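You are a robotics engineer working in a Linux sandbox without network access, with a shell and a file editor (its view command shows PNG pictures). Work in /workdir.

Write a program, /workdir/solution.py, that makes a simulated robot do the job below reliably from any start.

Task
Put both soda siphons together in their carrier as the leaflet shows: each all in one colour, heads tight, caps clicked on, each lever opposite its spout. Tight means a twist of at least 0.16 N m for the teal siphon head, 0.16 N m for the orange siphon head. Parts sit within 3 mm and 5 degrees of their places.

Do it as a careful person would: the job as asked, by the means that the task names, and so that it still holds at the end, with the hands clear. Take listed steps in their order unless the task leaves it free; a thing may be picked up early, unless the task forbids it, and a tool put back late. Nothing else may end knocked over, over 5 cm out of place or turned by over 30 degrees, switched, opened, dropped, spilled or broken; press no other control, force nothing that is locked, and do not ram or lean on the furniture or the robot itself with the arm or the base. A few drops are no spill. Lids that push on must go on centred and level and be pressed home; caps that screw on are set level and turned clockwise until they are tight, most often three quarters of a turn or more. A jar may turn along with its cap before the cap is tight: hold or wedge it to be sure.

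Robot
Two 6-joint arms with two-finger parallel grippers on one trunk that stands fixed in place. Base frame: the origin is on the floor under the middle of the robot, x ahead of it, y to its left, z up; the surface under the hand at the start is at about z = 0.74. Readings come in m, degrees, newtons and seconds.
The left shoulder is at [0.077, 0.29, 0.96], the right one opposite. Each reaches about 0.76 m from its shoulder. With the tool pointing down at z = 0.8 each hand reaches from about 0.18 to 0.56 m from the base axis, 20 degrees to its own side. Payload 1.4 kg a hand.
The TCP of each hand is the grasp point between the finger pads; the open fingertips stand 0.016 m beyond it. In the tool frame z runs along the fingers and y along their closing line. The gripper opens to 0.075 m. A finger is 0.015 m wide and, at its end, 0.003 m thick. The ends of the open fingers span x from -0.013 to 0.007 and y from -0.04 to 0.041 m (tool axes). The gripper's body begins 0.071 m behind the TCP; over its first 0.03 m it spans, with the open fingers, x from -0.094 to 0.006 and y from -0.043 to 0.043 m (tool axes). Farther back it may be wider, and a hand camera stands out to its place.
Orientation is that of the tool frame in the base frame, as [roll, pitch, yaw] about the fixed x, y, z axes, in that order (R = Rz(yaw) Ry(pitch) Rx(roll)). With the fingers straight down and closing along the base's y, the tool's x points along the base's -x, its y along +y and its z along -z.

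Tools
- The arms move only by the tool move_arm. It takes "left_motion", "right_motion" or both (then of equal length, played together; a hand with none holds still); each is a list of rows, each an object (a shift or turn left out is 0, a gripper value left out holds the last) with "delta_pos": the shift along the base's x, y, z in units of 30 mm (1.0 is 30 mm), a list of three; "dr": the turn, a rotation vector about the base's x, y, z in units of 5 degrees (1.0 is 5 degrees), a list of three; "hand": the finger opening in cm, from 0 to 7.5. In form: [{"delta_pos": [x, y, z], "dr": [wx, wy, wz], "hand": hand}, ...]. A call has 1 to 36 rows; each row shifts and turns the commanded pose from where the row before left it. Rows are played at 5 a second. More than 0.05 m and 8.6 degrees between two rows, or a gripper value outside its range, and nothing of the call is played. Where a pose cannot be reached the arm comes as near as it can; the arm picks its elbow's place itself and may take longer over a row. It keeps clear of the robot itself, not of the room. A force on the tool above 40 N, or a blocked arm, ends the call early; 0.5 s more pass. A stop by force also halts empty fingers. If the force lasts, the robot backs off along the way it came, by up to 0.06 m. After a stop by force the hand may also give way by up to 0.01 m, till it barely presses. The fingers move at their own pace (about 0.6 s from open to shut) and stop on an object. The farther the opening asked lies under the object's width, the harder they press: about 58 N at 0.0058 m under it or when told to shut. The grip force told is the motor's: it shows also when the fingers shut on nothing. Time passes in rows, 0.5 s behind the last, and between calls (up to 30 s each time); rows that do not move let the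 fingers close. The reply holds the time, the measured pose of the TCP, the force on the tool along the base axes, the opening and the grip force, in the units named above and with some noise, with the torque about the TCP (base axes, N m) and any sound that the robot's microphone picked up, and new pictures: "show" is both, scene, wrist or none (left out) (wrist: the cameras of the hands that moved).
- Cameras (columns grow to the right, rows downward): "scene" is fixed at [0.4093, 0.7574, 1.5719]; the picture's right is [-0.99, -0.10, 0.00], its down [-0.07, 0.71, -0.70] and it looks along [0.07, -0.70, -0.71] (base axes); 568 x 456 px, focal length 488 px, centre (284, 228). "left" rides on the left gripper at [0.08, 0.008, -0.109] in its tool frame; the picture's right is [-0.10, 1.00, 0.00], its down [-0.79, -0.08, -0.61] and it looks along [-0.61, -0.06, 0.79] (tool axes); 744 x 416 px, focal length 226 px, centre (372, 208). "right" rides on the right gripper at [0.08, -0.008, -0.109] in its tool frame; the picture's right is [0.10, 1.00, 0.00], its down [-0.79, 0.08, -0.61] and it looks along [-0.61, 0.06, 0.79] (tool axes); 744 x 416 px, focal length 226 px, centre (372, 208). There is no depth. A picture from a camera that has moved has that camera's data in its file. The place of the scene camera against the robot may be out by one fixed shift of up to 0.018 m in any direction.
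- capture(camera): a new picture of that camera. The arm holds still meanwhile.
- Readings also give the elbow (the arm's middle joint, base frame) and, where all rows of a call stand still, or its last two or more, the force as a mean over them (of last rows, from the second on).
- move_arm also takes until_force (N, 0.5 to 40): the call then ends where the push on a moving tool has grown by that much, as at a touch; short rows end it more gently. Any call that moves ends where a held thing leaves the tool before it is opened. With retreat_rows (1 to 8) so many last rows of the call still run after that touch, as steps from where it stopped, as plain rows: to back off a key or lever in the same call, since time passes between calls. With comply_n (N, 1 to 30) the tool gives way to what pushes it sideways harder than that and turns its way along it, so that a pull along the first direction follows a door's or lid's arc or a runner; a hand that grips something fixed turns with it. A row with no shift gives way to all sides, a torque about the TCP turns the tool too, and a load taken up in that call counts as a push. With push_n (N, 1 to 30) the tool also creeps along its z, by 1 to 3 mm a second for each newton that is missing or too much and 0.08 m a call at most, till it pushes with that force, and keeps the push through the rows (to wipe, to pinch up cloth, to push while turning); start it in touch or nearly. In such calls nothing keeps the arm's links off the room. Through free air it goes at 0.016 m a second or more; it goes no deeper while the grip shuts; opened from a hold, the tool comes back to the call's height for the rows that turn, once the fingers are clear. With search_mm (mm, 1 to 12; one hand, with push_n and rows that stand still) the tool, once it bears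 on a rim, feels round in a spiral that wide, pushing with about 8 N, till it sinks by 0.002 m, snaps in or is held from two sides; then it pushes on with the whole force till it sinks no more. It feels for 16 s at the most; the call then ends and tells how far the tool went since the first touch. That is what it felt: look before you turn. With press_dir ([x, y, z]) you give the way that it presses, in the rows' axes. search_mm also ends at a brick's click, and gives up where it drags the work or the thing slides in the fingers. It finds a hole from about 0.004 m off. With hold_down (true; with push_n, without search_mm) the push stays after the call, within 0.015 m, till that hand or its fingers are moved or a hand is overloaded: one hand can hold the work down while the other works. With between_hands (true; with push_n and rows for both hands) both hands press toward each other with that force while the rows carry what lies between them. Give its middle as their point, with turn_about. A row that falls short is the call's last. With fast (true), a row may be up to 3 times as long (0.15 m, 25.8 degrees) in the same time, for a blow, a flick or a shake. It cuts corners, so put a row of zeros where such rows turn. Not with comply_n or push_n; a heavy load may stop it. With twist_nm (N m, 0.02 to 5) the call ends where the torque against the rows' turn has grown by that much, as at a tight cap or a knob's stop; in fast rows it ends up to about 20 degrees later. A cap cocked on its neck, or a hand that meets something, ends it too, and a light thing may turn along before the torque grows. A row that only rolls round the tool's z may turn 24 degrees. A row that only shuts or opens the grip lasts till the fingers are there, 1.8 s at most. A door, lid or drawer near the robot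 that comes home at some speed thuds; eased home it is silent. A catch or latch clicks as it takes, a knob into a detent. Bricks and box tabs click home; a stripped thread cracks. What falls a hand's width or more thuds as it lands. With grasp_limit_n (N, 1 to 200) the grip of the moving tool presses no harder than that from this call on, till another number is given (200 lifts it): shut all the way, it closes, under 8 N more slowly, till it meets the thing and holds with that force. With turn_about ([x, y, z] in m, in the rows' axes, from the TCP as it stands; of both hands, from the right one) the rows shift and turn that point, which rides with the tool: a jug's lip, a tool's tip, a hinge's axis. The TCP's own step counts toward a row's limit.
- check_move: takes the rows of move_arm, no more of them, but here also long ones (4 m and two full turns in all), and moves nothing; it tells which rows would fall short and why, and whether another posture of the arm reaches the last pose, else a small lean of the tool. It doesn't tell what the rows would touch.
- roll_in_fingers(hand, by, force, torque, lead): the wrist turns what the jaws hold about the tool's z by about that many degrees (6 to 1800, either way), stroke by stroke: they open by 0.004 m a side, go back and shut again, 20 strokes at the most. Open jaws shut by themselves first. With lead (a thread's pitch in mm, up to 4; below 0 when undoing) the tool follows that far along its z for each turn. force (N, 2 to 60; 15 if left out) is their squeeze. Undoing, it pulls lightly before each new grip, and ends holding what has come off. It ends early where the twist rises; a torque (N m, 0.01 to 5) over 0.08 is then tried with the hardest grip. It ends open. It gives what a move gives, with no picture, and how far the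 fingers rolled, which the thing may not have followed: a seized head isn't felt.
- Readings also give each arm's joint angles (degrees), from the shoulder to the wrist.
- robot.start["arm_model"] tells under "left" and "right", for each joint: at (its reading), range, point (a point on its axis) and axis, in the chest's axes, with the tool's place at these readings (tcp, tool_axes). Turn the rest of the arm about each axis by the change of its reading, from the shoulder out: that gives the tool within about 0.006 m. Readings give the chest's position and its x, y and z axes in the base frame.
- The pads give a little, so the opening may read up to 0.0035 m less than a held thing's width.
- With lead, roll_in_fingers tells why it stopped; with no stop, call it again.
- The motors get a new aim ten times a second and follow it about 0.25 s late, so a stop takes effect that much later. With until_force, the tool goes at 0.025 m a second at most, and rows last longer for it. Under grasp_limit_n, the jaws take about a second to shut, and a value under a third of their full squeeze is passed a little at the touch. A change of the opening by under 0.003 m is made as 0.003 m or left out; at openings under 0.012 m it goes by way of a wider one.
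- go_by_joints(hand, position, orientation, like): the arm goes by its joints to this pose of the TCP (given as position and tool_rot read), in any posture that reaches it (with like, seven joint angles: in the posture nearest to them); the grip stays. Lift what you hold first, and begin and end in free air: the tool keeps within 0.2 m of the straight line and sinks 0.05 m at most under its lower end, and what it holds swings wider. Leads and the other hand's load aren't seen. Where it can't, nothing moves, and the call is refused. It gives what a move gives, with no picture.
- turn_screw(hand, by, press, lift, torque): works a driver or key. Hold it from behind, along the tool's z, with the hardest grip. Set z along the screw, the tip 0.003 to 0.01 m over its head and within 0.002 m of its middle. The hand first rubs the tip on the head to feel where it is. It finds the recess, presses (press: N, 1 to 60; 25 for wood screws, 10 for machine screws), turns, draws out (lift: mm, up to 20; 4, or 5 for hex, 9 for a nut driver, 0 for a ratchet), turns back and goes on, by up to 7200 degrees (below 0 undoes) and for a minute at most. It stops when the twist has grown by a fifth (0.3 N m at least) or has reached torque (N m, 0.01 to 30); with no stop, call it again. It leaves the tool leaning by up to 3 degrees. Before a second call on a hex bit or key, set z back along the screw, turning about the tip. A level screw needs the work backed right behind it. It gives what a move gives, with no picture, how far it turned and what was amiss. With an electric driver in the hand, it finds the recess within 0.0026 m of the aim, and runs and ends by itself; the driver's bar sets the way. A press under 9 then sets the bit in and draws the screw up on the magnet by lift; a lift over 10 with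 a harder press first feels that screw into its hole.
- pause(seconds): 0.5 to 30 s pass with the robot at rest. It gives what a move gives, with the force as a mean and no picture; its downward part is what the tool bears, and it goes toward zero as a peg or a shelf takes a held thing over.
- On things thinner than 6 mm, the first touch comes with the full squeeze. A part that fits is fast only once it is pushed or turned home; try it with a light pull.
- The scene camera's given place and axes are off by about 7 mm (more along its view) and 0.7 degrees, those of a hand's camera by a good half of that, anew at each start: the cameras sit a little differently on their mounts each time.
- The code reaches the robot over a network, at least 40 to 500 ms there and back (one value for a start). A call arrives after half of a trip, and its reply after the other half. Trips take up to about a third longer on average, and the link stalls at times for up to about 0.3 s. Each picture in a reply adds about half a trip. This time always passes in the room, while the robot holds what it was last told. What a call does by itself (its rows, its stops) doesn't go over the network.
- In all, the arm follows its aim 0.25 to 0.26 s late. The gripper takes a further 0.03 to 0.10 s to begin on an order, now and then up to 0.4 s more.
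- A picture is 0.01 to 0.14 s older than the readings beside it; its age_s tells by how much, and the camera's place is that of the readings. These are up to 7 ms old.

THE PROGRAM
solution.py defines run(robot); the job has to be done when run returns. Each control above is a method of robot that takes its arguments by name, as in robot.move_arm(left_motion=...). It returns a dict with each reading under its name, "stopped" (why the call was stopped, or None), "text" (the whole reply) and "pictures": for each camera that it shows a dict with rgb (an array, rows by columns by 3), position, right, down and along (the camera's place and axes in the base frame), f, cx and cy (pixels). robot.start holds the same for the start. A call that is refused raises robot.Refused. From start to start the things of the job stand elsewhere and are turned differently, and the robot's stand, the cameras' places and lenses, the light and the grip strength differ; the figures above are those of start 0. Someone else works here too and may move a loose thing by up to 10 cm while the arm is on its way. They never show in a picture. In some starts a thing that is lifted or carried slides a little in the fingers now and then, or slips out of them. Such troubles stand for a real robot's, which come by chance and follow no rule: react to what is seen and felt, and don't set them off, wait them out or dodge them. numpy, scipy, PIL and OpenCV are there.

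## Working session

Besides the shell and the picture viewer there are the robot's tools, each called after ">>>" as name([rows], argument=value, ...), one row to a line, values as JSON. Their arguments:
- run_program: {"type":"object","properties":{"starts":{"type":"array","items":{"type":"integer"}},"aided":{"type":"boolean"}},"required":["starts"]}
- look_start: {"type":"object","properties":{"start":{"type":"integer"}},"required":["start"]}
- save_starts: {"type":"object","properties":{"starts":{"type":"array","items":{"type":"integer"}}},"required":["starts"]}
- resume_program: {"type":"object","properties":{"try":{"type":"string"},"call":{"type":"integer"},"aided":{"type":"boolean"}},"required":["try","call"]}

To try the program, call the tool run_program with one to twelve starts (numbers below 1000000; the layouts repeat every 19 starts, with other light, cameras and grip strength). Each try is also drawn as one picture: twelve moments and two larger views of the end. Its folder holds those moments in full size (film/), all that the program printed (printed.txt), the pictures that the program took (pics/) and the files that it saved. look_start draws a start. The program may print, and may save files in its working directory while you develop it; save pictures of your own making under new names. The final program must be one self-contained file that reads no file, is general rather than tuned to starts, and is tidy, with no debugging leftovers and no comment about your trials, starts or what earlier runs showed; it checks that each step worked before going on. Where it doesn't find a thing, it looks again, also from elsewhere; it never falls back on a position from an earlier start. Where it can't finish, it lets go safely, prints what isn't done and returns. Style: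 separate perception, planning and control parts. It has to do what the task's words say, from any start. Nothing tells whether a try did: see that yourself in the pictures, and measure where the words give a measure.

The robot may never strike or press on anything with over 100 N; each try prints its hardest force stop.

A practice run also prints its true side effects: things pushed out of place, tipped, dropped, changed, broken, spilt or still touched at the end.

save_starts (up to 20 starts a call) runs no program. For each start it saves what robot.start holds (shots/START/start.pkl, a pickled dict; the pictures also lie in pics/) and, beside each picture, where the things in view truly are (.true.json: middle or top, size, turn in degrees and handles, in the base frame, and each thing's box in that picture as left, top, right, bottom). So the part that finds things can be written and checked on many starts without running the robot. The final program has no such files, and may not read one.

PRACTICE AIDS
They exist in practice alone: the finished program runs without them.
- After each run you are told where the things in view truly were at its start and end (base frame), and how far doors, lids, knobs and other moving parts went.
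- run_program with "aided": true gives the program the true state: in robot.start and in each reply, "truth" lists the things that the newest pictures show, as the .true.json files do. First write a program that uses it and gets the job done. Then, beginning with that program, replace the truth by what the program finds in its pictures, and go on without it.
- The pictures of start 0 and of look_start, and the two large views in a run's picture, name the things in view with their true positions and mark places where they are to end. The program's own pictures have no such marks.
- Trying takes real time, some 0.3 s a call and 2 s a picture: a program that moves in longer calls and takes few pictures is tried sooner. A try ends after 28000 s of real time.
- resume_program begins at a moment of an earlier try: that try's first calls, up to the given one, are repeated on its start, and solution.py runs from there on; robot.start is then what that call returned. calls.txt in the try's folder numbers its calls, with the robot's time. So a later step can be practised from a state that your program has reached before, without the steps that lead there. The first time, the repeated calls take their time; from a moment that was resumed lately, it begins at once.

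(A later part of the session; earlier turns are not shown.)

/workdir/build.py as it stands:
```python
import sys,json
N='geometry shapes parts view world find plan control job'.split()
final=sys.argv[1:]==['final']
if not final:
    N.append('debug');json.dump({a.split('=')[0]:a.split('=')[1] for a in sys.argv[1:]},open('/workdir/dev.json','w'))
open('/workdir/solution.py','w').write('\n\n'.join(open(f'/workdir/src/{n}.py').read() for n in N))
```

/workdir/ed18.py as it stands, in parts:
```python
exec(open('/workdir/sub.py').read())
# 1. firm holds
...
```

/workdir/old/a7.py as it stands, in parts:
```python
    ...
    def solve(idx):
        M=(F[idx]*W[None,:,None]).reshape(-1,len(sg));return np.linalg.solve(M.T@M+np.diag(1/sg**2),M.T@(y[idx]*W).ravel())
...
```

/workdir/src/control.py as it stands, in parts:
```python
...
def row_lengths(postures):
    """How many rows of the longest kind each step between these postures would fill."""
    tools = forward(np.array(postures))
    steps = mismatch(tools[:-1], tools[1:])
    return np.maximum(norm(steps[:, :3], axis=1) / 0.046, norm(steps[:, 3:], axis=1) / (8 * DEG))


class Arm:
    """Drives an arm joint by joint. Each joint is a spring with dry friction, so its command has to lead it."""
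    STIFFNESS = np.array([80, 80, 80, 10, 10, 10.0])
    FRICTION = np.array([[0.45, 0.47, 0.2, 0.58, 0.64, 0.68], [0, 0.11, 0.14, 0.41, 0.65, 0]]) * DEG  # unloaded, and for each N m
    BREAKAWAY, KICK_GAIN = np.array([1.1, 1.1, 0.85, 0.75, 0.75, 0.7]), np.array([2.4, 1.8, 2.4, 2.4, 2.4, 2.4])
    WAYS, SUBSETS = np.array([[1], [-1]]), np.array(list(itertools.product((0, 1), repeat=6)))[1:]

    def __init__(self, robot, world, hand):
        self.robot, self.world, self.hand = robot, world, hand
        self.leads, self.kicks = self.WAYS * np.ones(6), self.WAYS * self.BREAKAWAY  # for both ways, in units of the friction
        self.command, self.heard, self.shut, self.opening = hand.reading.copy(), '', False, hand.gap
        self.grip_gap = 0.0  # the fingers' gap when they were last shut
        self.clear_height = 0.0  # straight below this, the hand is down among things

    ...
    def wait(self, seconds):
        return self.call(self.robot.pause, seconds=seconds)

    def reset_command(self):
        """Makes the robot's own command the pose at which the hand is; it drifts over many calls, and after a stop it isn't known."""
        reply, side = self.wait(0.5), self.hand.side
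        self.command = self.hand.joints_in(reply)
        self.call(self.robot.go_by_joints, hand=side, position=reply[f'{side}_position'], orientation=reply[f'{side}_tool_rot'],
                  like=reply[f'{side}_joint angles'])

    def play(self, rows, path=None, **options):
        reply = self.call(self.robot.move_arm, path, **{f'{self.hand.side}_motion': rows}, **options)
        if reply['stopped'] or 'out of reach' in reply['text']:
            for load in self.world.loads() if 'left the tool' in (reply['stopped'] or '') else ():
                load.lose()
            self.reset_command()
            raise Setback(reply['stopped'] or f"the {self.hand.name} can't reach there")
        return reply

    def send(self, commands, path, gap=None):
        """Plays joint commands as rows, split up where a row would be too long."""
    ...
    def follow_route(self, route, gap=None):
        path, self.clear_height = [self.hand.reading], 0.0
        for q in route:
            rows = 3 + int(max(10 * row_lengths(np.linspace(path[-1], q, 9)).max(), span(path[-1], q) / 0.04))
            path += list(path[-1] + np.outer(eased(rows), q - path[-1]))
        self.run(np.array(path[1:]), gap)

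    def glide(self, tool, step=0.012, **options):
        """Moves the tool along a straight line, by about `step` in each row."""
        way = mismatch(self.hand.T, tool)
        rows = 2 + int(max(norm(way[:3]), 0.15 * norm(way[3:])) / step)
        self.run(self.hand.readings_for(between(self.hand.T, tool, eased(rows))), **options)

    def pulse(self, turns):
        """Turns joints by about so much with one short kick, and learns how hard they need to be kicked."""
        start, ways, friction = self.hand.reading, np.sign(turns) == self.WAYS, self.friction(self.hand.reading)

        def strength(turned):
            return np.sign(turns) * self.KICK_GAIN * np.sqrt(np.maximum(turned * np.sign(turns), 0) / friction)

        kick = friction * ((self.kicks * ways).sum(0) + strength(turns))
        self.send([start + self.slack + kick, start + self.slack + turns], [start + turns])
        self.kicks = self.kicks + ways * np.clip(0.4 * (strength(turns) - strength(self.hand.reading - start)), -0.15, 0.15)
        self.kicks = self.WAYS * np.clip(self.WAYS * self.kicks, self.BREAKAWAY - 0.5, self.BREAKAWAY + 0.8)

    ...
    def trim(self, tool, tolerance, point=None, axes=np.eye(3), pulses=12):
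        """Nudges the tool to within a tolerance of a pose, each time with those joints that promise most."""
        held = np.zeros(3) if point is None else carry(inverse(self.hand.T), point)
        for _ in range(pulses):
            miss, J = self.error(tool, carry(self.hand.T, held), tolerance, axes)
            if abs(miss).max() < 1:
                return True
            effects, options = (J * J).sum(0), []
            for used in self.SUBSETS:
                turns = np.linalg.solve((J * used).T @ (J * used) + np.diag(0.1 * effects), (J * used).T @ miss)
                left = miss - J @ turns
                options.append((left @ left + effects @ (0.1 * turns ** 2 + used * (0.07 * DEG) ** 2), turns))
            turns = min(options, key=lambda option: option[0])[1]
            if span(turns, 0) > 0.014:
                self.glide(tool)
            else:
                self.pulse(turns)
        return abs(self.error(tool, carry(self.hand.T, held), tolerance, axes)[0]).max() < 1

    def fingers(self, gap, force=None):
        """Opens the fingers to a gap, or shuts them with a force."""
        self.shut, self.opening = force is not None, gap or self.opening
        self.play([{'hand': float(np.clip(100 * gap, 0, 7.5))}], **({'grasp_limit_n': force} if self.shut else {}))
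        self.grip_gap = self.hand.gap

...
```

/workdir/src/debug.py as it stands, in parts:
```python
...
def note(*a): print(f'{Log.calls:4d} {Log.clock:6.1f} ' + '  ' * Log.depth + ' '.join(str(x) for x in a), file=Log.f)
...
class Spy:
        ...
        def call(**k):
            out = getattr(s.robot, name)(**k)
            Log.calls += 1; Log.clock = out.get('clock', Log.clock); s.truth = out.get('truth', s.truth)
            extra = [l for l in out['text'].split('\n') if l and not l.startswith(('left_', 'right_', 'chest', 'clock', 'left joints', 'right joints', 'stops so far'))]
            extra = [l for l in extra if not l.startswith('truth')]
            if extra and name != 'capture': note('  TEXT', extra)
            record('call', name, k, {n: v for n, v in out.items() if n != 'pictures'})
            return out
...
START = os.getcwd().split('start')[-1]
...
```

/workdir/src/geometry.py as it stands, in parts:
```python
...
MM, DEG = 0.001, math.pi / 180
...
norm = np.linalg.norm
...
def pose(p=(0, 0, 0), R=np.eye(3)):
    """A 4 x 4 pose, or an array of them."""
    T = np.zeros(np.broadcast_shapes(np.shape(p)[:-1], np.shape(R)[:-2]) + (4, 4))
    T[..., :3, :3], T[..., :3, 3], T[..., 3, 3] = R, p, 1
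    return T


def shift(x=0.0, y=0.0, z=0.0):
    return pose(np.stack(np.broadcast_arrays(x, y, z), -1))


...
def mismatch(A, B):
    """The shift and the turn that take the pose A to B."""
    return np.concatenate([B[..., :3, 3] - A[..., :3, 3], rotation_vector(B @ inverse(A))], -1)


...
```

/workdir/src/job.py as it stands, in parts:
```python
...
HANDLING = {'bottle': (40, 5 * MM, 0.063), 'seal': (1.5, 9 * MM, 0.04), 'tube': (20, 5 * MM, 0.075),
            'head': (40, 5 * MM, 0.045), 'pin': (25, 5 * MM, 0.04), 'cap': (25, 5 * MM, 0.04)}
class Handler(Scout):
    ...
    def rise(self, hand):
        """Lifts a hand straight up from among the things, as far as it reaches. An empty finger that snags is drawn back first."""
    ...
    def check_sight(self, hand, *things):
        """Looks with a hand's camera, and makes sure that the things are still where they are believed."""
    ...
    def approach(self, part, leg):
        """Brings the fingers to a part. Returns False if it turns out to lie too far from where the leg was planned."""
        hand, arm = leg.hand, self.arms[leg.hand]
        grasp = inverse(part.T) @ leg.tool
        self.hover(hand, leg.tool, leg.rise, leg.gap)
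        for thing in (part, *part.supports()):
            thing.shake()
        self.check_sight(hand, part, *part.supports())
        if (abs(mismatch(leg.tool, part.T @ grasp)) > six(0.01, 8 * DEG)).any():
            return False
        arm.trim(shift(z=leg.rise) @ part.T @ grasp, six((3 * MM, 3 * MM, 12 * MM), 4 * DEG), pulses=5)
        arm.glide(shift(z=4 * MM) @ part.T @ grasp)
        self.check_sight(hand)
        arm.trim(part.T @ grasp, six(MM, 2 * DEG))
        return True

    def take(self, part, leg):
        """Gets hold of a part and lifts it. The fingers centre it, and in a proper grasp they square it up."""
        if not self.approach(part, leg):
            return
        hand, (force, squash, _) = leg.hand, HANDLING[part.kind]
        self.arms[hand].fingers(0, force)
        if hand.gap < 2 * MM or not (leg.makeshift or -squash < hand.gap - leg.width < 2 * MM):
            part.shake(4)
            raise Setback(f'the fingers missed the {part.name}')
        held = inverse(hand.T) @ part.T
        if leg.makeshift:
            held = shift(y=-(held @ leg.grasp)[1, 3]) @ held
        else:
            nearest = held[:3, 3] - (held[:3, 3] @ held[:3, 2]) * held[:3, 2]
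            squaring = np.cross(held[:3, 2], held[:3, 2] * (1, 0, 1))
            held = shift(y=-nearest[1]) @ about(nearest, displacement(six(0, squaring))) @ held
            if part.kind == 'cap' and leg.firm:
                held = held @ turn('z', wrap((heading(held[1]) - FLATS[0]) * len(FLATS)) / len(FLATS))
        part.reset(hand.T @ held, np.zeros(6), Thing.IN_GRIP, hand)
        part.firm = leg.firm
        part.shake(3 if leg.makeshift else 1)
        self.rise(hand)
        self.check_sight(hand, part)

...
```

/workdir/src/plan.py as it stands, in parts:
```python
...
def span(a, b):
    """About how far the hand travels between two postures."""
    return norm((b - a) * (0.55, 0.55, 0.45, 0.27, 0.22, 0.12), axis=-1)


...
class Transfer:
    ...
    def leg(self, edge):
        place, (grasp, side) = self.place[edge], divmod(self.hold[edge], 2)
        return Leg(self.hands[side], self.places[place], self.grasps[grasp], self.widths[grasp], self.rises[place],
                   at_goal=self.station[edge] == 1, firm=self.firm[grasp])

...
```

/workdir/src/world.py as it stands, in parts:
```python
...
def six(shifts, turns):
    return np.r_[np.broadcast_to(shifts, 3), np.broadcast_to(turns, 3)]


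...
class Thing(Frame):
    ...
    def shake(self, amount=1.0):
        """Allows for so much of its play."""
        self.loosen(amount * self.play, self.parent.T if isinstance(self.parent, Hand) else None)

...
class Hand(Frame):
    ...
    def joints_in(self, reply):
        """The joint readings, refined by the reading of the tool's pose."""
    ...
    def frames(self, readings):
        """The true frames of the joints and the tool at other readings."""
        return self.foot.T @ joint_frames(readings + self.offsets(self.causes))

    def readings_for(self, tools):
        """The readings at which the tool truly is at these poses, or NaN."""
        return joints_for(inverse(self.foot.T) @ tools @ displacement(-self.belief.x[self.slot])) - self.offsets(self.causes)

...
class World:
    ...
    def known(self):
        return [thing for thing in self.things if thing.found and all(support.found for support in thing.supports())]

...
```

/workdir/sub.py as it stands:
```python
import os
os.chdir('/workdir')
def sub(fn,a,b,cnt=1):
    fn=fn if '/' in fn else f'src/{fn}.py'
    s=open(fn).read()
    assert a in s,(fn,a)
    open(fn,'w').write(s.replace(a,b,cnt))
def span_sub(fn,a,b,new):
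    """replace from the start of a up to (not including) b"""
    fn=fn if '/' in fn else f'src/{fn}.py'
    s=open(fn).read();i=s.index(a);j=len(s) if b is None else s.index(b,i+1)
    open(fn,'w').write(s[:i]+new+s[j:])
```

```bash
cd /workdir && cat > ed19.py <<'EOF'
exec(open('/workdir/sub.py').read())
sub('control',"""    WAYS, SUBSETS =""","""    SCATTER = np.array([0.05, 0.07, 0.17, 0.09, 0.05, 0.05]) * DEG  # of the smallest turns
    WAYS, SUBSETS =""")
span_sub('control','    def reset_command','    def play','''    def reset_command(self):
        """Makes the robot's own command the pose at which the hand is; it drifts over many calls, and after a stop it isn't known."""
        reply, side = self.wait(0.5), self.hand.side
        self.command, self.leads = self.hand.joints_in(reply), self.leads - self.leads.mean(0)
        self.call(self.robot.go_by_joints, hand=side, position=reply[f'{side}_position'], orientation=reply[f'{side}_tool_rot'],
                  like=reply[f'{side}_joint angles'])

''')
span_sub('control','        kick = friction * ((self.kicks','        self.kicks = self.kicks + ways','''        for turns in np.outer(0.7 ** np.arange(8), turns):  # a kick that took two rows would carry much too far
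            kicked = start + self.slack + friction * ((self.kicks * ways).sum(0) + strength(turns))
            if row_lengths([self.command, kicked])[0] < 1:
                break
        self.send([kicked, start + self.slack + turns], [start + turns])
''')
span_sub('control','            effects, options = (J * J)','            if span(turns, 0) > 0.014','''            effects, used = (J * J).sum(0), J.T * self.SUBSETS[..., None]
            options = np.linalg.solve(used @ used.transpose(0, 2, 1) + np.diag(0.1 * effects), used @ miss[:, None])[..., 0]
            left = norm(miss - options @ J.T, axis=1) ** 2 + (0.1 * options ** 2 + self.SUBSETS * self.SCATTER ** 2) @ effects
            turns = options[left.argmin()]
''')
# takes
sub('job',"""        arm.glide(shift(z=4 * MM) @ part.T @ grasp)
        self.check_sight(hand)
        arm.trim(part.T @ grasp, six(MM, 2 * DEG))
        return True
""","""        delicate = leg.makeshift or hand.reading[2] < Arm.STRETCHED
        for margin in (0.012, 0.003) if delicate else (0.004,):
            arm.glide(shift(z=margin) @ part.T @ grasp)
            self.check_sight(hand)
        arm.trim(part.T @ grasp, six(MM, 2 * DEG))
        if delicate:
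            part.shake()
            self.check_sight(hand, part)
            arm.trim(part.T @ grasp, six(1.5 * MM, 3 * DEG), pulses=6)
        return (abs(mismatch(hand.T, part.T @ grasp)) < six(4 * MM, 8 * DEG)).all()
""")
sub('job',"Returns False if it turns out to lie too far from where the leg was planned.","Returns False if it turns out to lie too far from where the leg was planned.")
sub('job',"""        if not self.approach(part, leg):
            return
        hand, (force, squash, _) = leg.hand, HANDLING[part.kind]
        self.arms[hand].fingers(0, force)
""","""        hand, (force, squash, _) = leg.hand, HANDLING[part.kind]
        if not self.approach(part, leg):
            return self.rise(hand)
        for squeeze in (min(force, 7), min(force, 20)) if leg.makeshift else (force,):
            self.arms[hand].fingers(0, squeeze)
""")
sub('control',"    WAYS, SUBSETS =","    STRETCHED = 55 * DEG  # with its elbow straighter than this, the arm is hard to steer\n    WAYS, SUBSETS =")
EOF
python3 ed19.py && cat > e13.py <<'EOF'
def script(k):
    """pulses and descents at long reach"""
    hand=k.world.hands['left'];arm=k.arms[hand];rng=np.random.default_rng(int(START))
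    for q in ([20,52,60,18,10,30],[20,60,47,13,10,30],[20,63,38,19,10,-30]):
        q=np.array(q)*DEG;T=hand.frames(q)[6]
        for rep in range(3):
            arm.follow_route([q-np.array([rng.uniform(-10,10),15,-15,0,0,0])*DEG,hand.readings_for(shift(z=0.04)@T)])
            r0=hand.reading.copy();c0=arm.command.copy();note('ARRIVED',np.round(r0/DEG),'leads',arm.leads.mean(0),(arm.leads[0]-arm.leads[1])/2)
            arm.reset_command();note('RESET moved',(hand.reading-r0)/DEG)
            arm.trim(shift(z=0.04)@T,six((3*MM,3*MM,12*MM),4*DEG),pulses=5)
            for m in (0.012,0.003): arm.glide(shift(z=m)@T)
            arm.trim(T,six(MM,2*DEG))
            arm.trim(pose(rng.normal(0,2*MM,3))@T,six(MM,2*DEG))
EOF
python3 build.py script=e13.py pulses=1
```

```text
(no output)
```

>>> run_program(starts=[19,20])

```text
start 19: the program ran to its end; ended at 134 s after 85 calls; force stops 0; side effects: none; picture: runs/030_start19/film.png
truly, at the start (base frame, m): teal siphon bottle middle [0.461, 0.403, 0.817], turned -59.0 degrees; rubber neck seal middle [0.484, 0.303, 0.747], turned 65.0 degrees; dip tube middle [0.479, -0.183, 0.819], turned -115.0 degrees; brass valve pin middle [0.449, 0.036, 0.756], turned 96.0 degrees; orange siphon bottle middle [0.564, 0.221, 0.817], turned 79.0 degrees; rubber neck seal middle [0.41, 0.047, 0.747], turned 91.0 degrees; dip tube middle [0.452, -0.241, 0.819], turned -115.0 degrees; brass valve pin middle [0.545, -0.345, 0.756], turned 4.0 degrees; teal siphon head middle [0.625, -0.257, 0.756], turned 91.0 degrees; teal lever cap middle [0.635, -0.171, 0.754], turned 176.0 degrees; orange siphon head middle [0.687, -0.354, 0.756], turned 22.0 degrees; orange lever cap middle [0.454, -0.34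, 0.754], turned 94.0 degrees; siphon carrier middle [0.55, 0.02, 0.762], turned -90.0 degrees; tube stand middle [0.466, -0.212, 0.769], turned -115.0 degrees
truly, at the end (base frame, m): teal siphon bottle middle [0.461, 0.403, 0.817], turned -59.0 degrees; rubber neck seal middle [0.484, 0.303, 0.747], turned 65.0 degrees; dip tube middle [0.479, -0.183, 0.819], turned -115.0 degrees; brass valve pin middle [0.449, 0.036, 0.756], turned 96.0 degrees; orange siphon bottle middle [0.564, 0.221, 0.817], turned 79.0 degrees; rubber neck seal middle [0.41, 0.047, 0.747], turned 91.0 degrees; dip tube middle [0.452, -0.241, 0.819], turned -115.0 degrees; brass valve pin middle [0.545, -0.345, 0.756], turned 4.0 degrees; teal siphon head middle [0.625, -0.257, 0.756], turned 91.0 degrees; teal lever cap middle [0.635, -0.171, 0.754], turned 176.0 degrees; orange siphon head middle [0.687, -0.354, 0.756], turned 22.0 degrees; orange lever cap middle [0.454, -0.34, 0.754], turned 94.0 degrees; tube stand middle [0.466, -0.212, 0.769], turned -115.0 degrees
                          ~~~~^^^^^^^^^^^^^^^^^^
  File "solution.py", line 1816, in run
    raise Setback(f"the {self.hand.name} didn't get there")
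<run_path>.Setback: the left hand didn't get there

0: 85 calls, 134 s, real 145 s, cpu 3 s, 137 MB

start 20: the program ran to its end; ended at 134 s after 89 calls; force stops 0; side effects: none; picture: runs/030_start20/film.png
truly, at the start (base frame, m): teal siphon bottle middle [0.526, 0.494, 0.817], turned 115.0 degrees; rubber neck seal middle [0.458, 0.333, 0.747], turned -131.0 degrees; dip tube middle [0.599, -0.089, 0.819], turned -98.0 degrees; brass valve pin middle [0.387, -0.023, 0.756], turned -84.0 degrees; orange siphon bottle middle [0.337, 0.138, 0.817], turned -58.0 degrees; rubber neck seal middle [0.405, 0.263, 0.747], turned 148.0 degrees; dip tube middle [0.59, -0.153, 0.819], turned -98.0 degrees; brass valve pin middle [0.498, 0.24, 0.756], turned -63.0 degrees; teal siphon head middle [0.481, 0.023, 0.756], turned 12.0 degrees; teal lever cap middle [0.482, 0.118, 0.754], turned -131.0 degrees; orange siphon head middle [0.283, -0.196, 0.756], turned -145.0 degrees; orange lever cap middle [0.413, -0.092, 0.754], turned 161.0 degrees; siphon carrier middle [0.6, 0.17, 0.762], turned -90.0 degrees
truly, at the end (base frame, m): teal siphon bottle middle [0.526, 0.494, 0.817], turned 115.0 degrees; rubber neck seal middle [0.458, 0.333, 0.747], turned -131.0 degrees; dip tube middle [0.599, -0.089, 0.819], turned -98.0 degrees; brass valve pin middle [0.387, -0.023, 0.756], turned -84.0 degrees; orange siphon bottle middle [0.337, 0.138, 0.817], turned -58.0 degrees; rubber neck seal middle [0.405, 0.263, 0.747], turned 148.0 degrees; dip tube middle [0.59, -0.153, 0.819], turned -98.0 degrees; brass valve pin middle [0.498, 0.24, 0.756], turned -63.0 degrees; teal siphon head middle [0.481, 0.023, 0.756], turned 12.0 degrees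; teal lever cap middle [0.482, 0.118, 0.754], turned -131.0 degrees; orange siphon head middle [0.283, -0.196, 0.756], turned -145.0 degrees; orange lever cap middle [0.413, -0.092, 0.754], turned 161.0 degrees; soda siphon leaflet middle [0.864, 0.212, 0.873], turned -110.0 degrees
0: 89 calls, 134 s, real 147 s, cpu 4 s, 133 MB
```

```bash
cd /workdir && cat runs/030_start19/log.txt | cut -c1-190; tail -60 runs/030_start20/log.txt | cut -c1-190
```

```text
   0    0.0 BEGIN 04:45:51 /workdir/runs/030_start19 layout 0
   1    7.0 run left 24 rows miss [ 0.1  0.4 -0.2  0.3  0.1  0.3] [-0.6  0.5 -3.7 -0.3  0.3  0.3]
   1    7.0 ARRIVED [20. 51. 53. 27. 10. 30.] leads [ 0.   -0.03  0.02 -0.04 -0.01 -0.06] [1.   0.97 0.98 0.96 0.99 0.94]
   3    9.0 RESET moved [ 0.03 -0.02  0.31 -0.09  0.02 -0.01]
   3    9.0 trim 0 calls [ 2.8 -1.1  8.7  0.6 -1.0 -0.3] -> [ 2.8 -1.1  8.7  0.6 -1.0 -0.3] True
   4   10.9 run left 3 rows miss [ 0.2  0.2  0.   0.4 -0.1  0.2] [-2.0  1.5 -3.2 -0.4  0.4  0.3]
   5   12.6 run left 2 rows miss [ 0.2 -0.1 -0.1  0.6 -0.1  0.2] [-2.1  1.4  0.4 -0.3  0.3  0.3]
   6   13.8 pulse [ 0.    0.37  0.   -0.35 -0.53  0.39] -> [-0.01  0.44 -0.08 -0.45 -0.58  0.49]
   6   13.8 trim 1 calls [ 2.1 -1.3 -3.4  0.3 -0.3 -0.3] -> [ 0.1 -0.3 -0.5  0.9  0.1 -0.3] True
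   7   14.8 pulse [ 0.    0.27  0.   -0.57 -0.08 -0.13] -> [-0.05  0.    0.18 -0.9  -0.02 -0.16]
   8   15.9 pulse [ 0.    0.24  0.    0.   -0.07 -0.35] -> [-0.    0.14  0.02 -0.   -0.07 -0.51]
   9   16.9 pulse [0.   0.1  0.   0.   0.   0.12] -> [ 0.08  0.18 -0.01  0.01  0.    0.12]
   9   16.9 trim 3 calls [ 2.1  0.6 -1.7  0.9  0.1 -0.3] -> [0.5 0.1 0.7 0.5 0.3 0.1] True
  10   21.3 run left 15 rows miss [ 0.1 -0.1  0.2 -0.   0.1  0.2] [-0.8  0.5 -0.9 -0.1  0.1  0.2]
  10   21.3 ARRIVED [20. 51. 53. 26. 10. 30.] leads [-0.02  0.   -0.03 -0.05  0.    0.  ] [1.02 0.98 1.   1.01 0.99 0.94]
  12   23.4 RESET moved [0. 0. 0. 0. 0. 0.]
  12   23.4 trim 0 calls [ 1.0 -0.9  1.0  0.2 -0.0 -0.2] -> [ 1.0 -0.9  1.0  0.2 -0.0 -0.2] True
  13   25.4 run left 4 rows miss [ 0.1  0.3  0.2  0.1 -0.1  0.2] [-1.5  0.5 -4.6 -0.4  0.4  0.2]
  14   27.1 run left 2 rows miss [ 0.1 -0.1  0.3  0.  -0.   0.2] [-1.2  0.3 -1.1 -0.2  0.1  0.2]
  15   28.2 pulse [ 0.    0.22  0.   -0.26 -0.19  0.13] -> [ 0.05  0.3  -0.01 -0.58 -0.28  0.11]
  15   28.2 trim 1 calls [ 1.2 -0.3 -1.9  0.2 -0.1 -0.2] -> [-0.5 -0.4 -0.4  0.3  0.2 -0.1] True
  16   29.3 pulse [ 0.    0.    0.    0.59  0.41 -0.87] -> [ 0.02  0.    0.02  0.57  0.28 -0.74]
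  17   30.3 pulse [0.   0.   0.   0.11 0.3  0.  ] -> [-0.01  0.01  0.01  0.02  0.31 -0.01]
  17   30.3 trim 2 calls [-3.4  0.8 -1.5  0.3  0.2 -0.1] -> [-0.7 -0.2  0.4 -0.2 -0.7 -0.0] True
  18   34.6 run left 15 rows miss [-0.  -0.1  0.4 -0.1 -0.2  0.3] [-0.6 -1.4 -2.2 -0.4  0.1  0.1]
  18   34.6 ARRIVED [20. 51. 53. 26. 10. 30.] leads [ 0.01  0.   -0.08 -0.    0.    0.  ] [1.01 0.98 1.02 1.03 0.99 0.94]
  20   36.6 RESET moved [0. 0. 0. 0. 0. 0.]
  20   36.6 trim 0 calls [ 1.2  0.4  2.5  0.3 -0.2 -0.1] -> [ 1.2  0.4  2.5  0.3 -0.2 -0.1] True
  21   38.7 run left 4 rows miss [ 0.1  0.4 -0.3  0.7 -0.1  0.2] [-1.5 -0.1 -4.0 -0.5  0.6  0.1]
  22   40.4 run left 2 rows miss [ 0.   0.1 -0.2  0.5 -0.1  0.2] [-0.6 -0.6 -0.5 -0.3  0.2  0.1]
  23   41.4 pulse [ 0.    0.26  0.   -0.22  0.   -0.13] -> [-0.05  0.52  0.03 -0.09  0.03 -0.11]
  24   42.5 pulse [ 0.   -0.19  0.   -0.3   0.1   0.  ] -> [ 0.05 -0.02 -0.03 -0.01 -0.01  0.01]
  25   43.7 pulse [ 0.   -0.17  0.   -0.26  0.1   0.  ] -> [-0.03 -0.16 -0.01 -0.3   0.01  0.01]
  25   43.7 trim 3 calls [ 0.7  0.4 -2.5  0.3 -0.2 -0.1] -> [-0.2  0.3  0.9  0.3 -0.2 -0.1] True
  26   44.8 pulse [ 0.   -0.16  0.    0.   -0.38  0.23] -> [-0.08 -0.46  0.09  0.08 -0.42  0.37]
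  27   45.9 pulse [ 0.    0.14  0.    0.    0.18 -0.16] -> [ 0.03  0.21  0.01 -0.05  0.2  -0.22]
  27   45.9 trim 2 calls [ 0.7 -1.3  1.9  0.3 -0.2 -0.1] -> [ 0.1  0.3 -0.5  0.5  0.1  0.1] True
  28   50.1 run left 14 rows miss [ 0.   0.7 -1.1  0.7 -0.4 -0.1] [ 0.8 -0.7 -1.7 -0.2  0.3 -0.4]
  28   50.1 ARRIVED [20. 61. 37. 23. 10. 30.] leads [ 0.   -0.04  0.11 -0.15  0.    0.  ] [1.01 0.94 0.99 1.03 0.99 0.94]
  30   52.1 RESET moved [-0.01 -0.08  0.2  -0.1  -0.06 -0.04]
  30   52.1 trim 0 calls [-0.4  0.5  2.7  0.2 -0.4  0.4] -> [-0.4  0.5  2.7  0.2 -0.4  0.4] True
  31   54.2 run left 4 rows miss [-0.   0.5 -0.2  0.3 -0.2 -0.2] [-0.1 -1.1 -4.8 -0.2  0.5 -0.3]
  32   55.9 run left 2 rows miss [-0.   0.2  0.5 -0.2 -0.4 -0.2] [-0.5 -1.6 -5.5 -0.2  0.5 -0.4]
  33   57.0 pulse [ 0.   -0.1   0.   -0.34  0.4   0.  ] -> [-0.05  0.01  0.02 -0.45  0.61  0.04]
  34   58.0 pulse [ 0.  -0.1  0.   0.   0.1  0. ] -> [-0.04 -0.06  0.58 -0.03  0.35 -0.03]
  35   59.2 pulse [ 0.   -0.25  0.   -0.48  0.    0.38] -> [ 0.   -0.49  1.36 -0.95  0.    0.21]
  36   60.3 pulse [ 0.   -0.29  0.   -0.83  0.    0.36] -> [ 0.09 -0.83  1.14 -1.34 -0.07  0.37]
  37   61.3 pulse [ 0.    0.    0.   -0.43  0.    0.  ] -> [ 0.02  0.02 -0.02 -0.41 -0.02 -0.  ]
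  37   61.3 trim 5 calls [ 0.6  1.6  2.5  0.2 -0.5  0.4] -> [ 0.8  0.4 -0.3 -0.3  1.0 -0.5] True
  38   62.4 pulse [ 0.19  0.    0.   -0.39  0.49 -0.59] -> [ 0.17  0.04 -0.09 -0.1   0.53 -0.69]
  39   63.5 pulse [ 0.13  0.    0.   -0.22  0.2  -0.1 ] -> [ 0.1  -0.02  0.08 -0.23  0.2  -0.11]
  39   63.5 trim 2 calls [-0.5  4.4  1.3 -0.3  1.0 -0.5] -> [ 0.2  0.8  0.4 -1.3  0.8 -0.8] True
  40   67.9 run left 16 rows miss [-0.1 -0.2  0.3  0.  -0.   0.2] [-0.2 -1.3 -0.0 -0.2  0.0  0.0]
  40   67.9 ARRIVED [20. 60. 38. 22. 10. 30.] leads [ 0.    0.01 -0.01 -0.04  0.    0.  ] [1.01 0.95 1.05 1.06 0.99 0.94]
  42   70.0 RESET moved [0. 0. 0. 0. 0. 0.]
  42   70.0 trim 0 calls [ 1.6 -2.3 -1.0  0.0  0.0 -0.4] -> [ 1.6 -2.3 -1.0  0.0  0.0 -0.4] True
  43   72.0 run left 4 rows miss [ 0.2  0.5 -0.3  0.4  0.1  0.1] [-1.3  2.2 -5.3 -0.3  0.6  0.3]
  44   73.8 run left 2 rows miss [ 0.1  0.4  0.6 -0.2  0.1  0.1] [-1.9  0.7 -9.1 -0.3  0.8  0.3]
  45   74.9 pulse [ 0.   -0.35  0.   -0.49 -0.33  0.31] -> [ 0.11 -0.18  0.02 -0.18 -0.41  0.38]
  46   76.0 pulse [ 0.   -0.26  0.   -0.34  0.   -0.15] -> [-0.05 -0.2   0.24 -0.27  0.04 -0.2 ]
  47   77.1 pulse [ 0.   -0.21  0.   -0.29  0.    0.  ] -> [-0.    0.   -0.21 -0.31 -0.02 -0.01]
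  48   78.2 pulse [ 0.  -0.1  0.   0.  -0.1 -0.5] -> [ 0.04 -0.01 -0.53  0.07 -0.11 -0.63]
  49   79.2 pulse [0.   0.   0.   0.65 0.   0.06] -> [ 0.01  0.02 -0.43  1.36 -0.01  0.03]
  50   80.4 pulse [0.   0.1  0.   0.   0.   0.34] -> [ 0.04  0.46  0.16 -0.12  0.02  0.38]
  51   81.6 pulse [ 0.   -0.19  0.   -0.3   0.    0.  ] -> [ 0.07  0.05 -0.49  0.02 -0.03 -0.01]
  51   81.6 trim 7 calls [ 2.0 -0.6  6.1  0.3 -0.7 -0.2] -> [-0.4 -0.1  0.6  0.4 -0.2  0.2] True
  52   82.7 pulse [ 0.   -0.22  0.    0.48  0.29 -0.55] -> [-0.01 -0.47  0.41  0.45  0.21 -0.6 ]
  53   83.7 pulse [ 0.   -0.11  0.    0.    0.25  0.3 ] -> [-0.05 -0.35  0.54 -0.1   0.21  0.23]
  54   84.8 pulse [ 0.    0.    0.   -0.35  0.12  0.29] -> [-0.01 -0.04  0.15 -0.76  0.06  0.4 ]
  54   84.8 trim 3 calls [-2.4  0.5  1.2  0.4 -0.2  0.2] -> [-0.5  0.1 -0.7  0.2 -0.2 -0.1] True
  55   89.5 run left 17 rows miss [ 0.   0.5 -0.9  0.4 -0.1  0.1] [ 0.9  0.4 -0.0 -0.1 -0.1  0.0]
  55   89.5 ARRIVED [20. 60. 37. 23. 10. 30.] leads [-0.01 -0.03  0.11 -0.09  0.    0.  ] [1.02 0.92 1.01 1.07 0.99 0.94]
  57   91.5 RESET moved [0. 0. 0. 0. 0. 0.]
  57   91.5 trim 0 calls [-0.4 -1.9 -1.2  0.1  0.2 -0.2] -> [-0.4 -1.9 -1.2  0.1  0.2 -0.2] True
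  58   93.6 run left 4 rows miss [ 0.2  0.3  0.8 -0.3 -0.1  0.1] [-1.9  1.0 -8.7 -0.4  0.7  0.2]
  59   95.2 run left 2 rows miss [ 0.1  0.3 -0.1  0.7 -0.1  0.2] [-2.1  0.8 -5.3 -0.5  0.8  0.2]
  60   96.6 pulse [ 0.    0.    0.   -0.54 -0.36  0.38] -> [-0.02  0.01  0.03 -0.58 -0.35  0.46]
  60   96.6 trim 1 calls [ 2.2 -0.7  2.0  0.5 -0.7 -0.2] -> [ 0.2 -0.2  0.3  0.7  0.0 -0.2] True
  61   97.7 pulse [ 0.    0.27  0.   -0.63 -0.26  0.11] -> [-0.03  0.46 -0.06 -0.05 -0.14  0.07]
  62   98.7 pulse [ 0.    0.    0.   -0.72  0.    0.  ] -> [-0.02 -0.05  0.21 -0.6   0.    0.04]
  63   99.8 pulse [ 0.    0.    0.   -0.47  0.   -0.34] -> [-0.04  0.05 -0.12 -0.09  0.04 -0.32]
  63   99.8 trim 3 calls [ 2.6 -0.0 -1.5  0.7  0.0 -0.2] -> [0.6 0.8 0.9 0.6 0.3 0.0] True
  64  105.7 run left 23 rows miss [ 0.   2.6 -2.6  1.7  0.1 -0.3] [ -0.6   0.5 -16.0  -0.3   1.7  -0.1]
  64  105.7 ARRIVED [ 20.  70.  17.  35.  10. -30.] leads [-0.01 -0.08  0.   -0.04  0.    0.06] [1.01 0.84 0.86 0.95 0.99 0.88]
  66  107.6 RESET moved [-0.01 -2.04  2.65 -2.15  0.03 -0.03]
  66  107.6 trim 0 calls [-2.3  2.2  6.3 -0.1 -0.4  0.4] -> [-2.3  2.2  6.3 -0.1 -0.4  0.4] True
  67  109.5 run left 3 rows miss [-0.3 -0.4 -0.7 -0.9 -0.  -0.3] [ 4.7 -1.7 13.3  0.9 -1.7 -0.4]
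  68  111.6 run left 3 rows miss [-0.3  0.1  0.6 -0.1 -0.   0.3] [ 0.4 -3.6 -5.4 -0.4  0.4 -0.2]
  69  112.9 pulse [ 0.16  0.    0.   -0.32  0.27 -0.42] -> [ 0.15  0.06  1.02 -0.51  0.31 -0.4 ]
  70  114.1 pulse [ 0.   -0.35  0.   -0.85  0.26 -0.5 ] -> [ 0.1   0.   -0.33 -0.93  0.29 -0.52]
  71  115.2 pulse [ 0.   -0.22  0.    0.14 -0.24  0.66] -> [ 0.07 -0.68  0.7   0.09 -0.42  0.71]
  72  116.2 pulse [ 0.    0.    0.   -0.3  -0.27  0.  ] -> [-0.07 -0.02  0.56 -0.73 -0.18  0.  ]
  73  117.3 pulse [ 0.   -0.19  0.   -0.14 -0.08  0.  ] -> [-0.04 -0.02 -0.02 -0.1  -0.01  0.01]
  74  118.4 pulse [ 0.   -0.17  0.    0.   -0.07  0.  ] -> [ 0.04 -0.94  1.28 -0.06 -0.19  0.03]
  75  119.5 pulse [ 0.    0.12  0.   -0.71 -0.07 -0.43] -> [-0.03  0.13 -0.13 -0.71 -0.13 -0.39]
  76  120.5 pulse [ 0.    0.11  0.    0.    0.07 -0.16] -> [-0.06  0.06  0.56  0.02  0.13 -0.01]
  77  121.6 pulse [ 0.    0.    0.   -0.77  0.07 -0.33] -> [ 0.03 -0.08  0.4  -0.96 -0.02 -0.45]
  78  122.6 pulse [ 0.   -0.15  0.   -0.17  0.07  0.25] -> [ 0.03 -0.13 -0.08 -0.08  0.06  0.38]
  78  122.6 trim 10 calls [-0.2  3.3  1.1  0.3 -0.4  0.2] -> [-0.0  0.1  0.7 -0.7  0.8  0.4] True
  79  123.7 pulse [-0.17  0.    0.    0.34  0.    0.6 ] -> [-0.11  0.15 -0.72  1.29 -0.09  0.45]
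  80  124.8 pulse [ 0.    0.    0.    0.12 -0.59  0.53] -> [-0.04 -0.07  0.08  0.56 -0.55  0.71]
  81  125.8 pulse [ 0.    0.    0.   -0.39 -0.17 -0.47] -> [-0.04 -0.06  0.1  -0.11 -0.11 -0.52]
  82  126.9 pulse [ 0.    0.    0.   -0.36 -0.09 -0.21] -> [-0.01  0.03 -0.09 -0.59 -0.08 -0.06]
  82  126.9 trim 4 calls [-0.4 -3.1 -1.0 -0.7  0.8  0.4] -> [-0.5 -0.1 -0.9  0.4  0.7  0.7] True
  85  133.8 Traceback (most recent call last):
  File "solution.py", line 2756, in run
    if DEV.get('script'): exec(open('/workdir/' + DEV['script']).read(), globals()); script(k or Assembler(robot))
                                                                                     ~~~~~~^^^^^^^^^^^^^^^^^^^^^^^
  File "<string>", line 7, in script
  File "solution.py", line 1842, in follow_route
    self.run(np.array(path[1:]), gap)
    ~~~~~~~~^^^^^^^^^^^^^^^^^^^^^^^^^
  File "solution.py", line 2661, in run_
    q0 = a.hand.reading; leads = a.leads.copy(); _run(a, path, *x, **k)
                                                 ~~~~^^^^^^^^^^^^^^^^^^
  File "solution.py", line 1816, in run
    raise Setback(f"the {self.hand.name} didn't get there")
<run_path>.Setback: the left hand didn't get there

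  85  133.8 END 04:48:16
  45   69.3 pulse [ 0.    0.    0.   -0.32  0.3   0.1 ] -> [-0.02  0.05 -0.09 -0.17  0.28  0.03]
  45   69.3 trim 1 calls [ 1.1  1.4  0.6  0.1 -0.6  0.1] -> [ 0.8  0.5 -0.2 -0.1 -0.5 -0.2] True
  45   69.3 trim 0 calls [ 0.8 -0.4 -0.7 -0.1 -0.5 -0.2] -> [ 0.8 -0.4 -0.7 -0.1 -0.5 -0.2] True
  46   73.7 run left 16 rows miss [-0.   0.1 -0.2  0.5 -0.2 -0. ] [-0.6 -1.1 -1.7 -0.2  0.4 -0.2]
  46   73.7 ARRIVED [20. 60. 38. 23. 10. 30.] leads [ 0.   -0.01 -0.04 -0.06  0.    0.  ] [1.02 0.91 0.94 1.   0.96 0.94]
  48   75.5 RESET moved [0. 0. 0. 0. 0. 0.]
  48   75.5 trim 0 calls [ 0.6  1.0  0.6  0.1 -0.3  0.1] -> [ 0.6  1.0  0.6  0.1 -0.3  0.1] True
  49   77.4 run left 4 rows miss [ 0.  -0.   0.5 -0.3 -0.1 -0. ] [-0.5 -0.4 -2.5 -0.1  0.2 -0.1]
  50   79.0 run left 2 rows miss [ 0.1 -0.1 -0.1  0.3 -0.2 -0. ] [-0.6  0.3  1.2 -0.1  0.1 -0.1]
  51   80.0 pulse [ 0.    0.33  0.    0.   -0.09  0.27] -> [-0.03  0.54 -0.13  0.05 -0.12  0.4 ]
  51   80.0 trim 1 calls [ 0.6 -0.3 -4.2  0.1 -0.1  0.1] -> [ 0.4  0.3 -0.1  0.5 -0.2  0.0] True
  52   81.0 pulse [-0.12  0.12  0.   -0.48 -0.36  0.44] -> [-0.08  0.14  0.08 -0.34 -0.36  0.5 ]
  53   82.0 pulse [ 0.    0.    0.   -0.32 -0.46  0.  ] -> [-0.01 -0.05  0.05 -0.07 -0.52 -0.03]
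  54   83.1 pulse [ 0.    0.    0.   -0.28  0.   -0.12] -> [-0.02  0.03 -0.05 -0.52  0.02 -0.07]
  55   84.1 pulse [ 0.    0.    0.    0.2  -0.08 -0.4 ] -> [ 0.04 -0.02  0.01  0.49 -0.18 -0.32]
  55   84.1 trim 4 calls [ 2.9 -2.1  0.0  0.5 -0.2  0.0] -> [0.7 0.5 0.4 1.0 0.3 0.8] True
  56   89.9 run left 23 rows miss [-0.1  0.1 -0.3  0.5  0.1 -0.2] [-0.6 -0.4  0.1  0.1  0.3 -0.0]
  56   89.9 ARRIVED [ 20.  68.  19.  33.  10. -30.] leads [ 0.01 -0.01 -0.02 -0.02  0.    0.04] [1.03 0.91 0.84 0.91 0.96 0.91]
  58   91.7 RESET moved [-0.   -0.01  1.35 -0.42  0.    0.02]
  58   91.7 trim 0 calls [ 0.9  2.1  8.5  0.3 -1.1  0.2] -> [ 0.9  2.1  8.5  0.3 -1.1  0.2] True
  59   93.4 run left 3 rows miss [-0.1  0.1  1.3  0.1 -0.  -0.1] [ -2.2  -2.5 -11.3  -0.4   1.4  -0.2]
  60   95.1 run left 2 rows miss [-0.2  0.1  0.6 -0.2 -0.1 -0.1] [-0.1 -2.4 -5.5 -0.1  0.6 -0.3]
  61   96.1 pulse [ 0.    0.    0.   -0.55  0.48 -0.43] -> [-0.04  0.04 -0.   -0.49  0.6  -0.27]
  61   96.1 trim 1 calls [ 0.4  2.0  2.5  0.1 -0.6  0.3] -> [ 0.2  0.0  0.8 -0.5 -0.4 -0.1] True
  62   97.1 pulse [-0.13 -0.31  0.    1.43  0.52  1.02] -> [-0.12 -0.69  0.34  0.93  0.44  0.94]
  63   98.1 pulse [ 0.    0.    0.    0.77 -0.37  0.58] -> [-0.06 -0.02 -0.03  0.99 -0.16  0.55]
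  63   98.1 trim 2 calls [-4.9 -2.8 -0.6 -0.5 -0.4 -0.1] -> [ 0.7 -0.7 -0.1  0.8 -1.3 -1.1] True
  64  102.8 run left 18 rows miss [-0.   0.3 -0.4  0.4 -0.3 -0.2] [ 0.2 -1.1 -2.3 -0.1  0.4 -0.4]
  64  102.8 ARRIVED [ 20.  68.  19.  33.  10. -30.] leads [ 0.01 -0.03 -0.02 -0.06  0.    0.  ] [1.05 0.89 0.71 0.86 0.96 0.91]
  66  104.6 RESET moved [-0.    0.01 -0.7  -0.01 -0.04 -0.  ]
  67  105.6 pulse [0.19 0.27 0.   0.14 0.58 0.  ] -> [ 0.29  0.16  2.02 -0.13  0.45  0.01]
  68  106.8 pulse [ 0.   -0.49 -0.63 -0.41 -0.07  0.08] -> [ 0.04 -0.58 -0.02 -1.15 -0.02 -0.  ]
  68  106.8 trim 2 calls [-2.2  3.5 -3.7 -0.1  0.4  0.6] -> [-0.5 -0.9  3.1 -0.1 -0.1 -0.0] True
  69  108.8 run left 4 rows miss [ 0.1 -0.1  1.  -0.6  0.1 -0.1] [-1.0  0.7 -4.3  0.0  0.3  0.1]
  70  110.3 run left 2 rows miss [ 0.   0.2  0.4 -0.3  0.  -0.1] [-0.5  0.6 -4.0  0.0  0.3  0.0]
  71  111.4 pulse [ 0.    0.    0.   -0.22 -0.2   0.18] -> [-0.   -0.06  0.13 -0.59 -0.41  0.21]
  72  112.3 pulse [0.   0.   0.   0.23 0.08 0.12] -> [ 0.01 -0.1   0.47 -0.12  0.02  0.02]
  73  113.3 pulse [ 0.   -0.12  0.    0.    0.    0.  ] -> [-0.02 -0.02  0.15  0.05 -0.02  0.01]
  74  114.2 pulse [ 0.   -0.2   0.    0.    0.   -0.13] -> [-0.02 -0.28  0.58 -0.1   0.02 -0.17]
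  75  115.2 pulse [ 0.   -0.16  0.   -0.41  0.    0.  ] -> [ 0.03 -0.25  0.36 -0.98  0.   -0.01]
  75  115.2 trim 5 calls [ 0.6 -0.8  1.0 -0.0 -0.3 -0.0] -> [-0.5 -0.3  0.1 -0.1  0.4  0.2] True
  76  116.2 pulse [ 0.   -0.24  0.    0.99  0.39  0.42] -> [ 0.   -0.12  0.03  1.05  0.38  0.47]
  77  117.1 pulse [ 0.   -0.2   0.    0.21  0.08  0.  ] -> [ 0.01 -0.18  0.29  0.28  0.04  0.  ]
  78  118.2 pulse [ 0.   -0.18  0.   -0.19  0.   -0.14] -> [ 0.01 -0.09  0.38 -0.3  -0.03 -0.22]
  79  119.1 pulse [ 0.   -0.23  0.   -0.26  0.   -0.09] -> [-0.   -0.53  0.53 -0.76 -0.02 -0.11]
  79  119.1 trim 4 calls [-3.9 -0.8  0.0 -0.1  0.4  0.2] -> [-0.2 -0.2 -0.7  0.0 -0.1 -0.1] True
  80  123.9 run left 18 rows miss [ 0.  -0.3  1.1 -0.4  0.1  0.1] [-0.8  0.5 -2.9 -0.1  0.3  0.1]
  80  123.9 ARRIVED [ 20.  67.  20.  32.  10. -30.] leads [-0.01  0.03 -0.15  0.12  0.    0.  ] [1.06 0.91 0.71 0.84 0.96 0.91]
  82  125.7 RESET moved [0. 0. 0. 0. 0. 0.]
  83  126.8 pulse [-0.17 -0.12  0.    0.   -0.57  0.06] -> [-0.23 -0.15 -1.41  0.51 -0.55  0.12]
  83  126.8 trim 1 calls [ 2.1 -3.4  1.3  0.1 -0.1 -0.4] -> [-0.4 -0.0 -8.1  0.0  0.9  0.2] True
  84  129.0 run left 5 rows miss [ 0.   0.   0.7 -0.1 -0.1  0.1] [-1.1 -0.6 -5.6 -0.4  0.5 -0.0]
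  85  130.5 run left 2 rows miss [ 0.1  0.2  0.1  0.1 -0.3  0.1] [-0.6  0.1 -3.7 -0.4  0.3 -0.1]
  85  130.5 trim 0 calls [ 0.3  0.7  0.6  0.4 -0.3  0.1] -> [ 0.3  0.7  0.6  0.4 -0.3  0.1] True
  86  131.5 pulse [ 0.   -0.41  0.    0.68  1.1  -0.36] -> [-0.02 -0.1  -0.15  0.75  0.88 -0.41]
  87  132.4 pulse [ 0.   -0.31  0.    0.22  0.35  0.12] -> [ 0.07 -0.12  0.04  0.55  0.47  0.11]
  88  133.4 pulse [ 0.   -0.25  0.   -0.21 -0.11  0.12] -> [ 0.03 -0.09 -0.06  0.03 -0.16  0.19]
  89  134.5 pulse [ 0.   -0.16  0.   -0.17  0.    0.12] -> [-0.04  0.03 -0.34 -0.04 -0.01  0.11]
  89  134.5 trim 4 calls [-4.4  2.0  3.8  0.4 -0.3  0.1] -> [-0.5 -0.2  0.2 -0.1 -1.0 -0.8] True
  89  134.5 END 04:48:18
```

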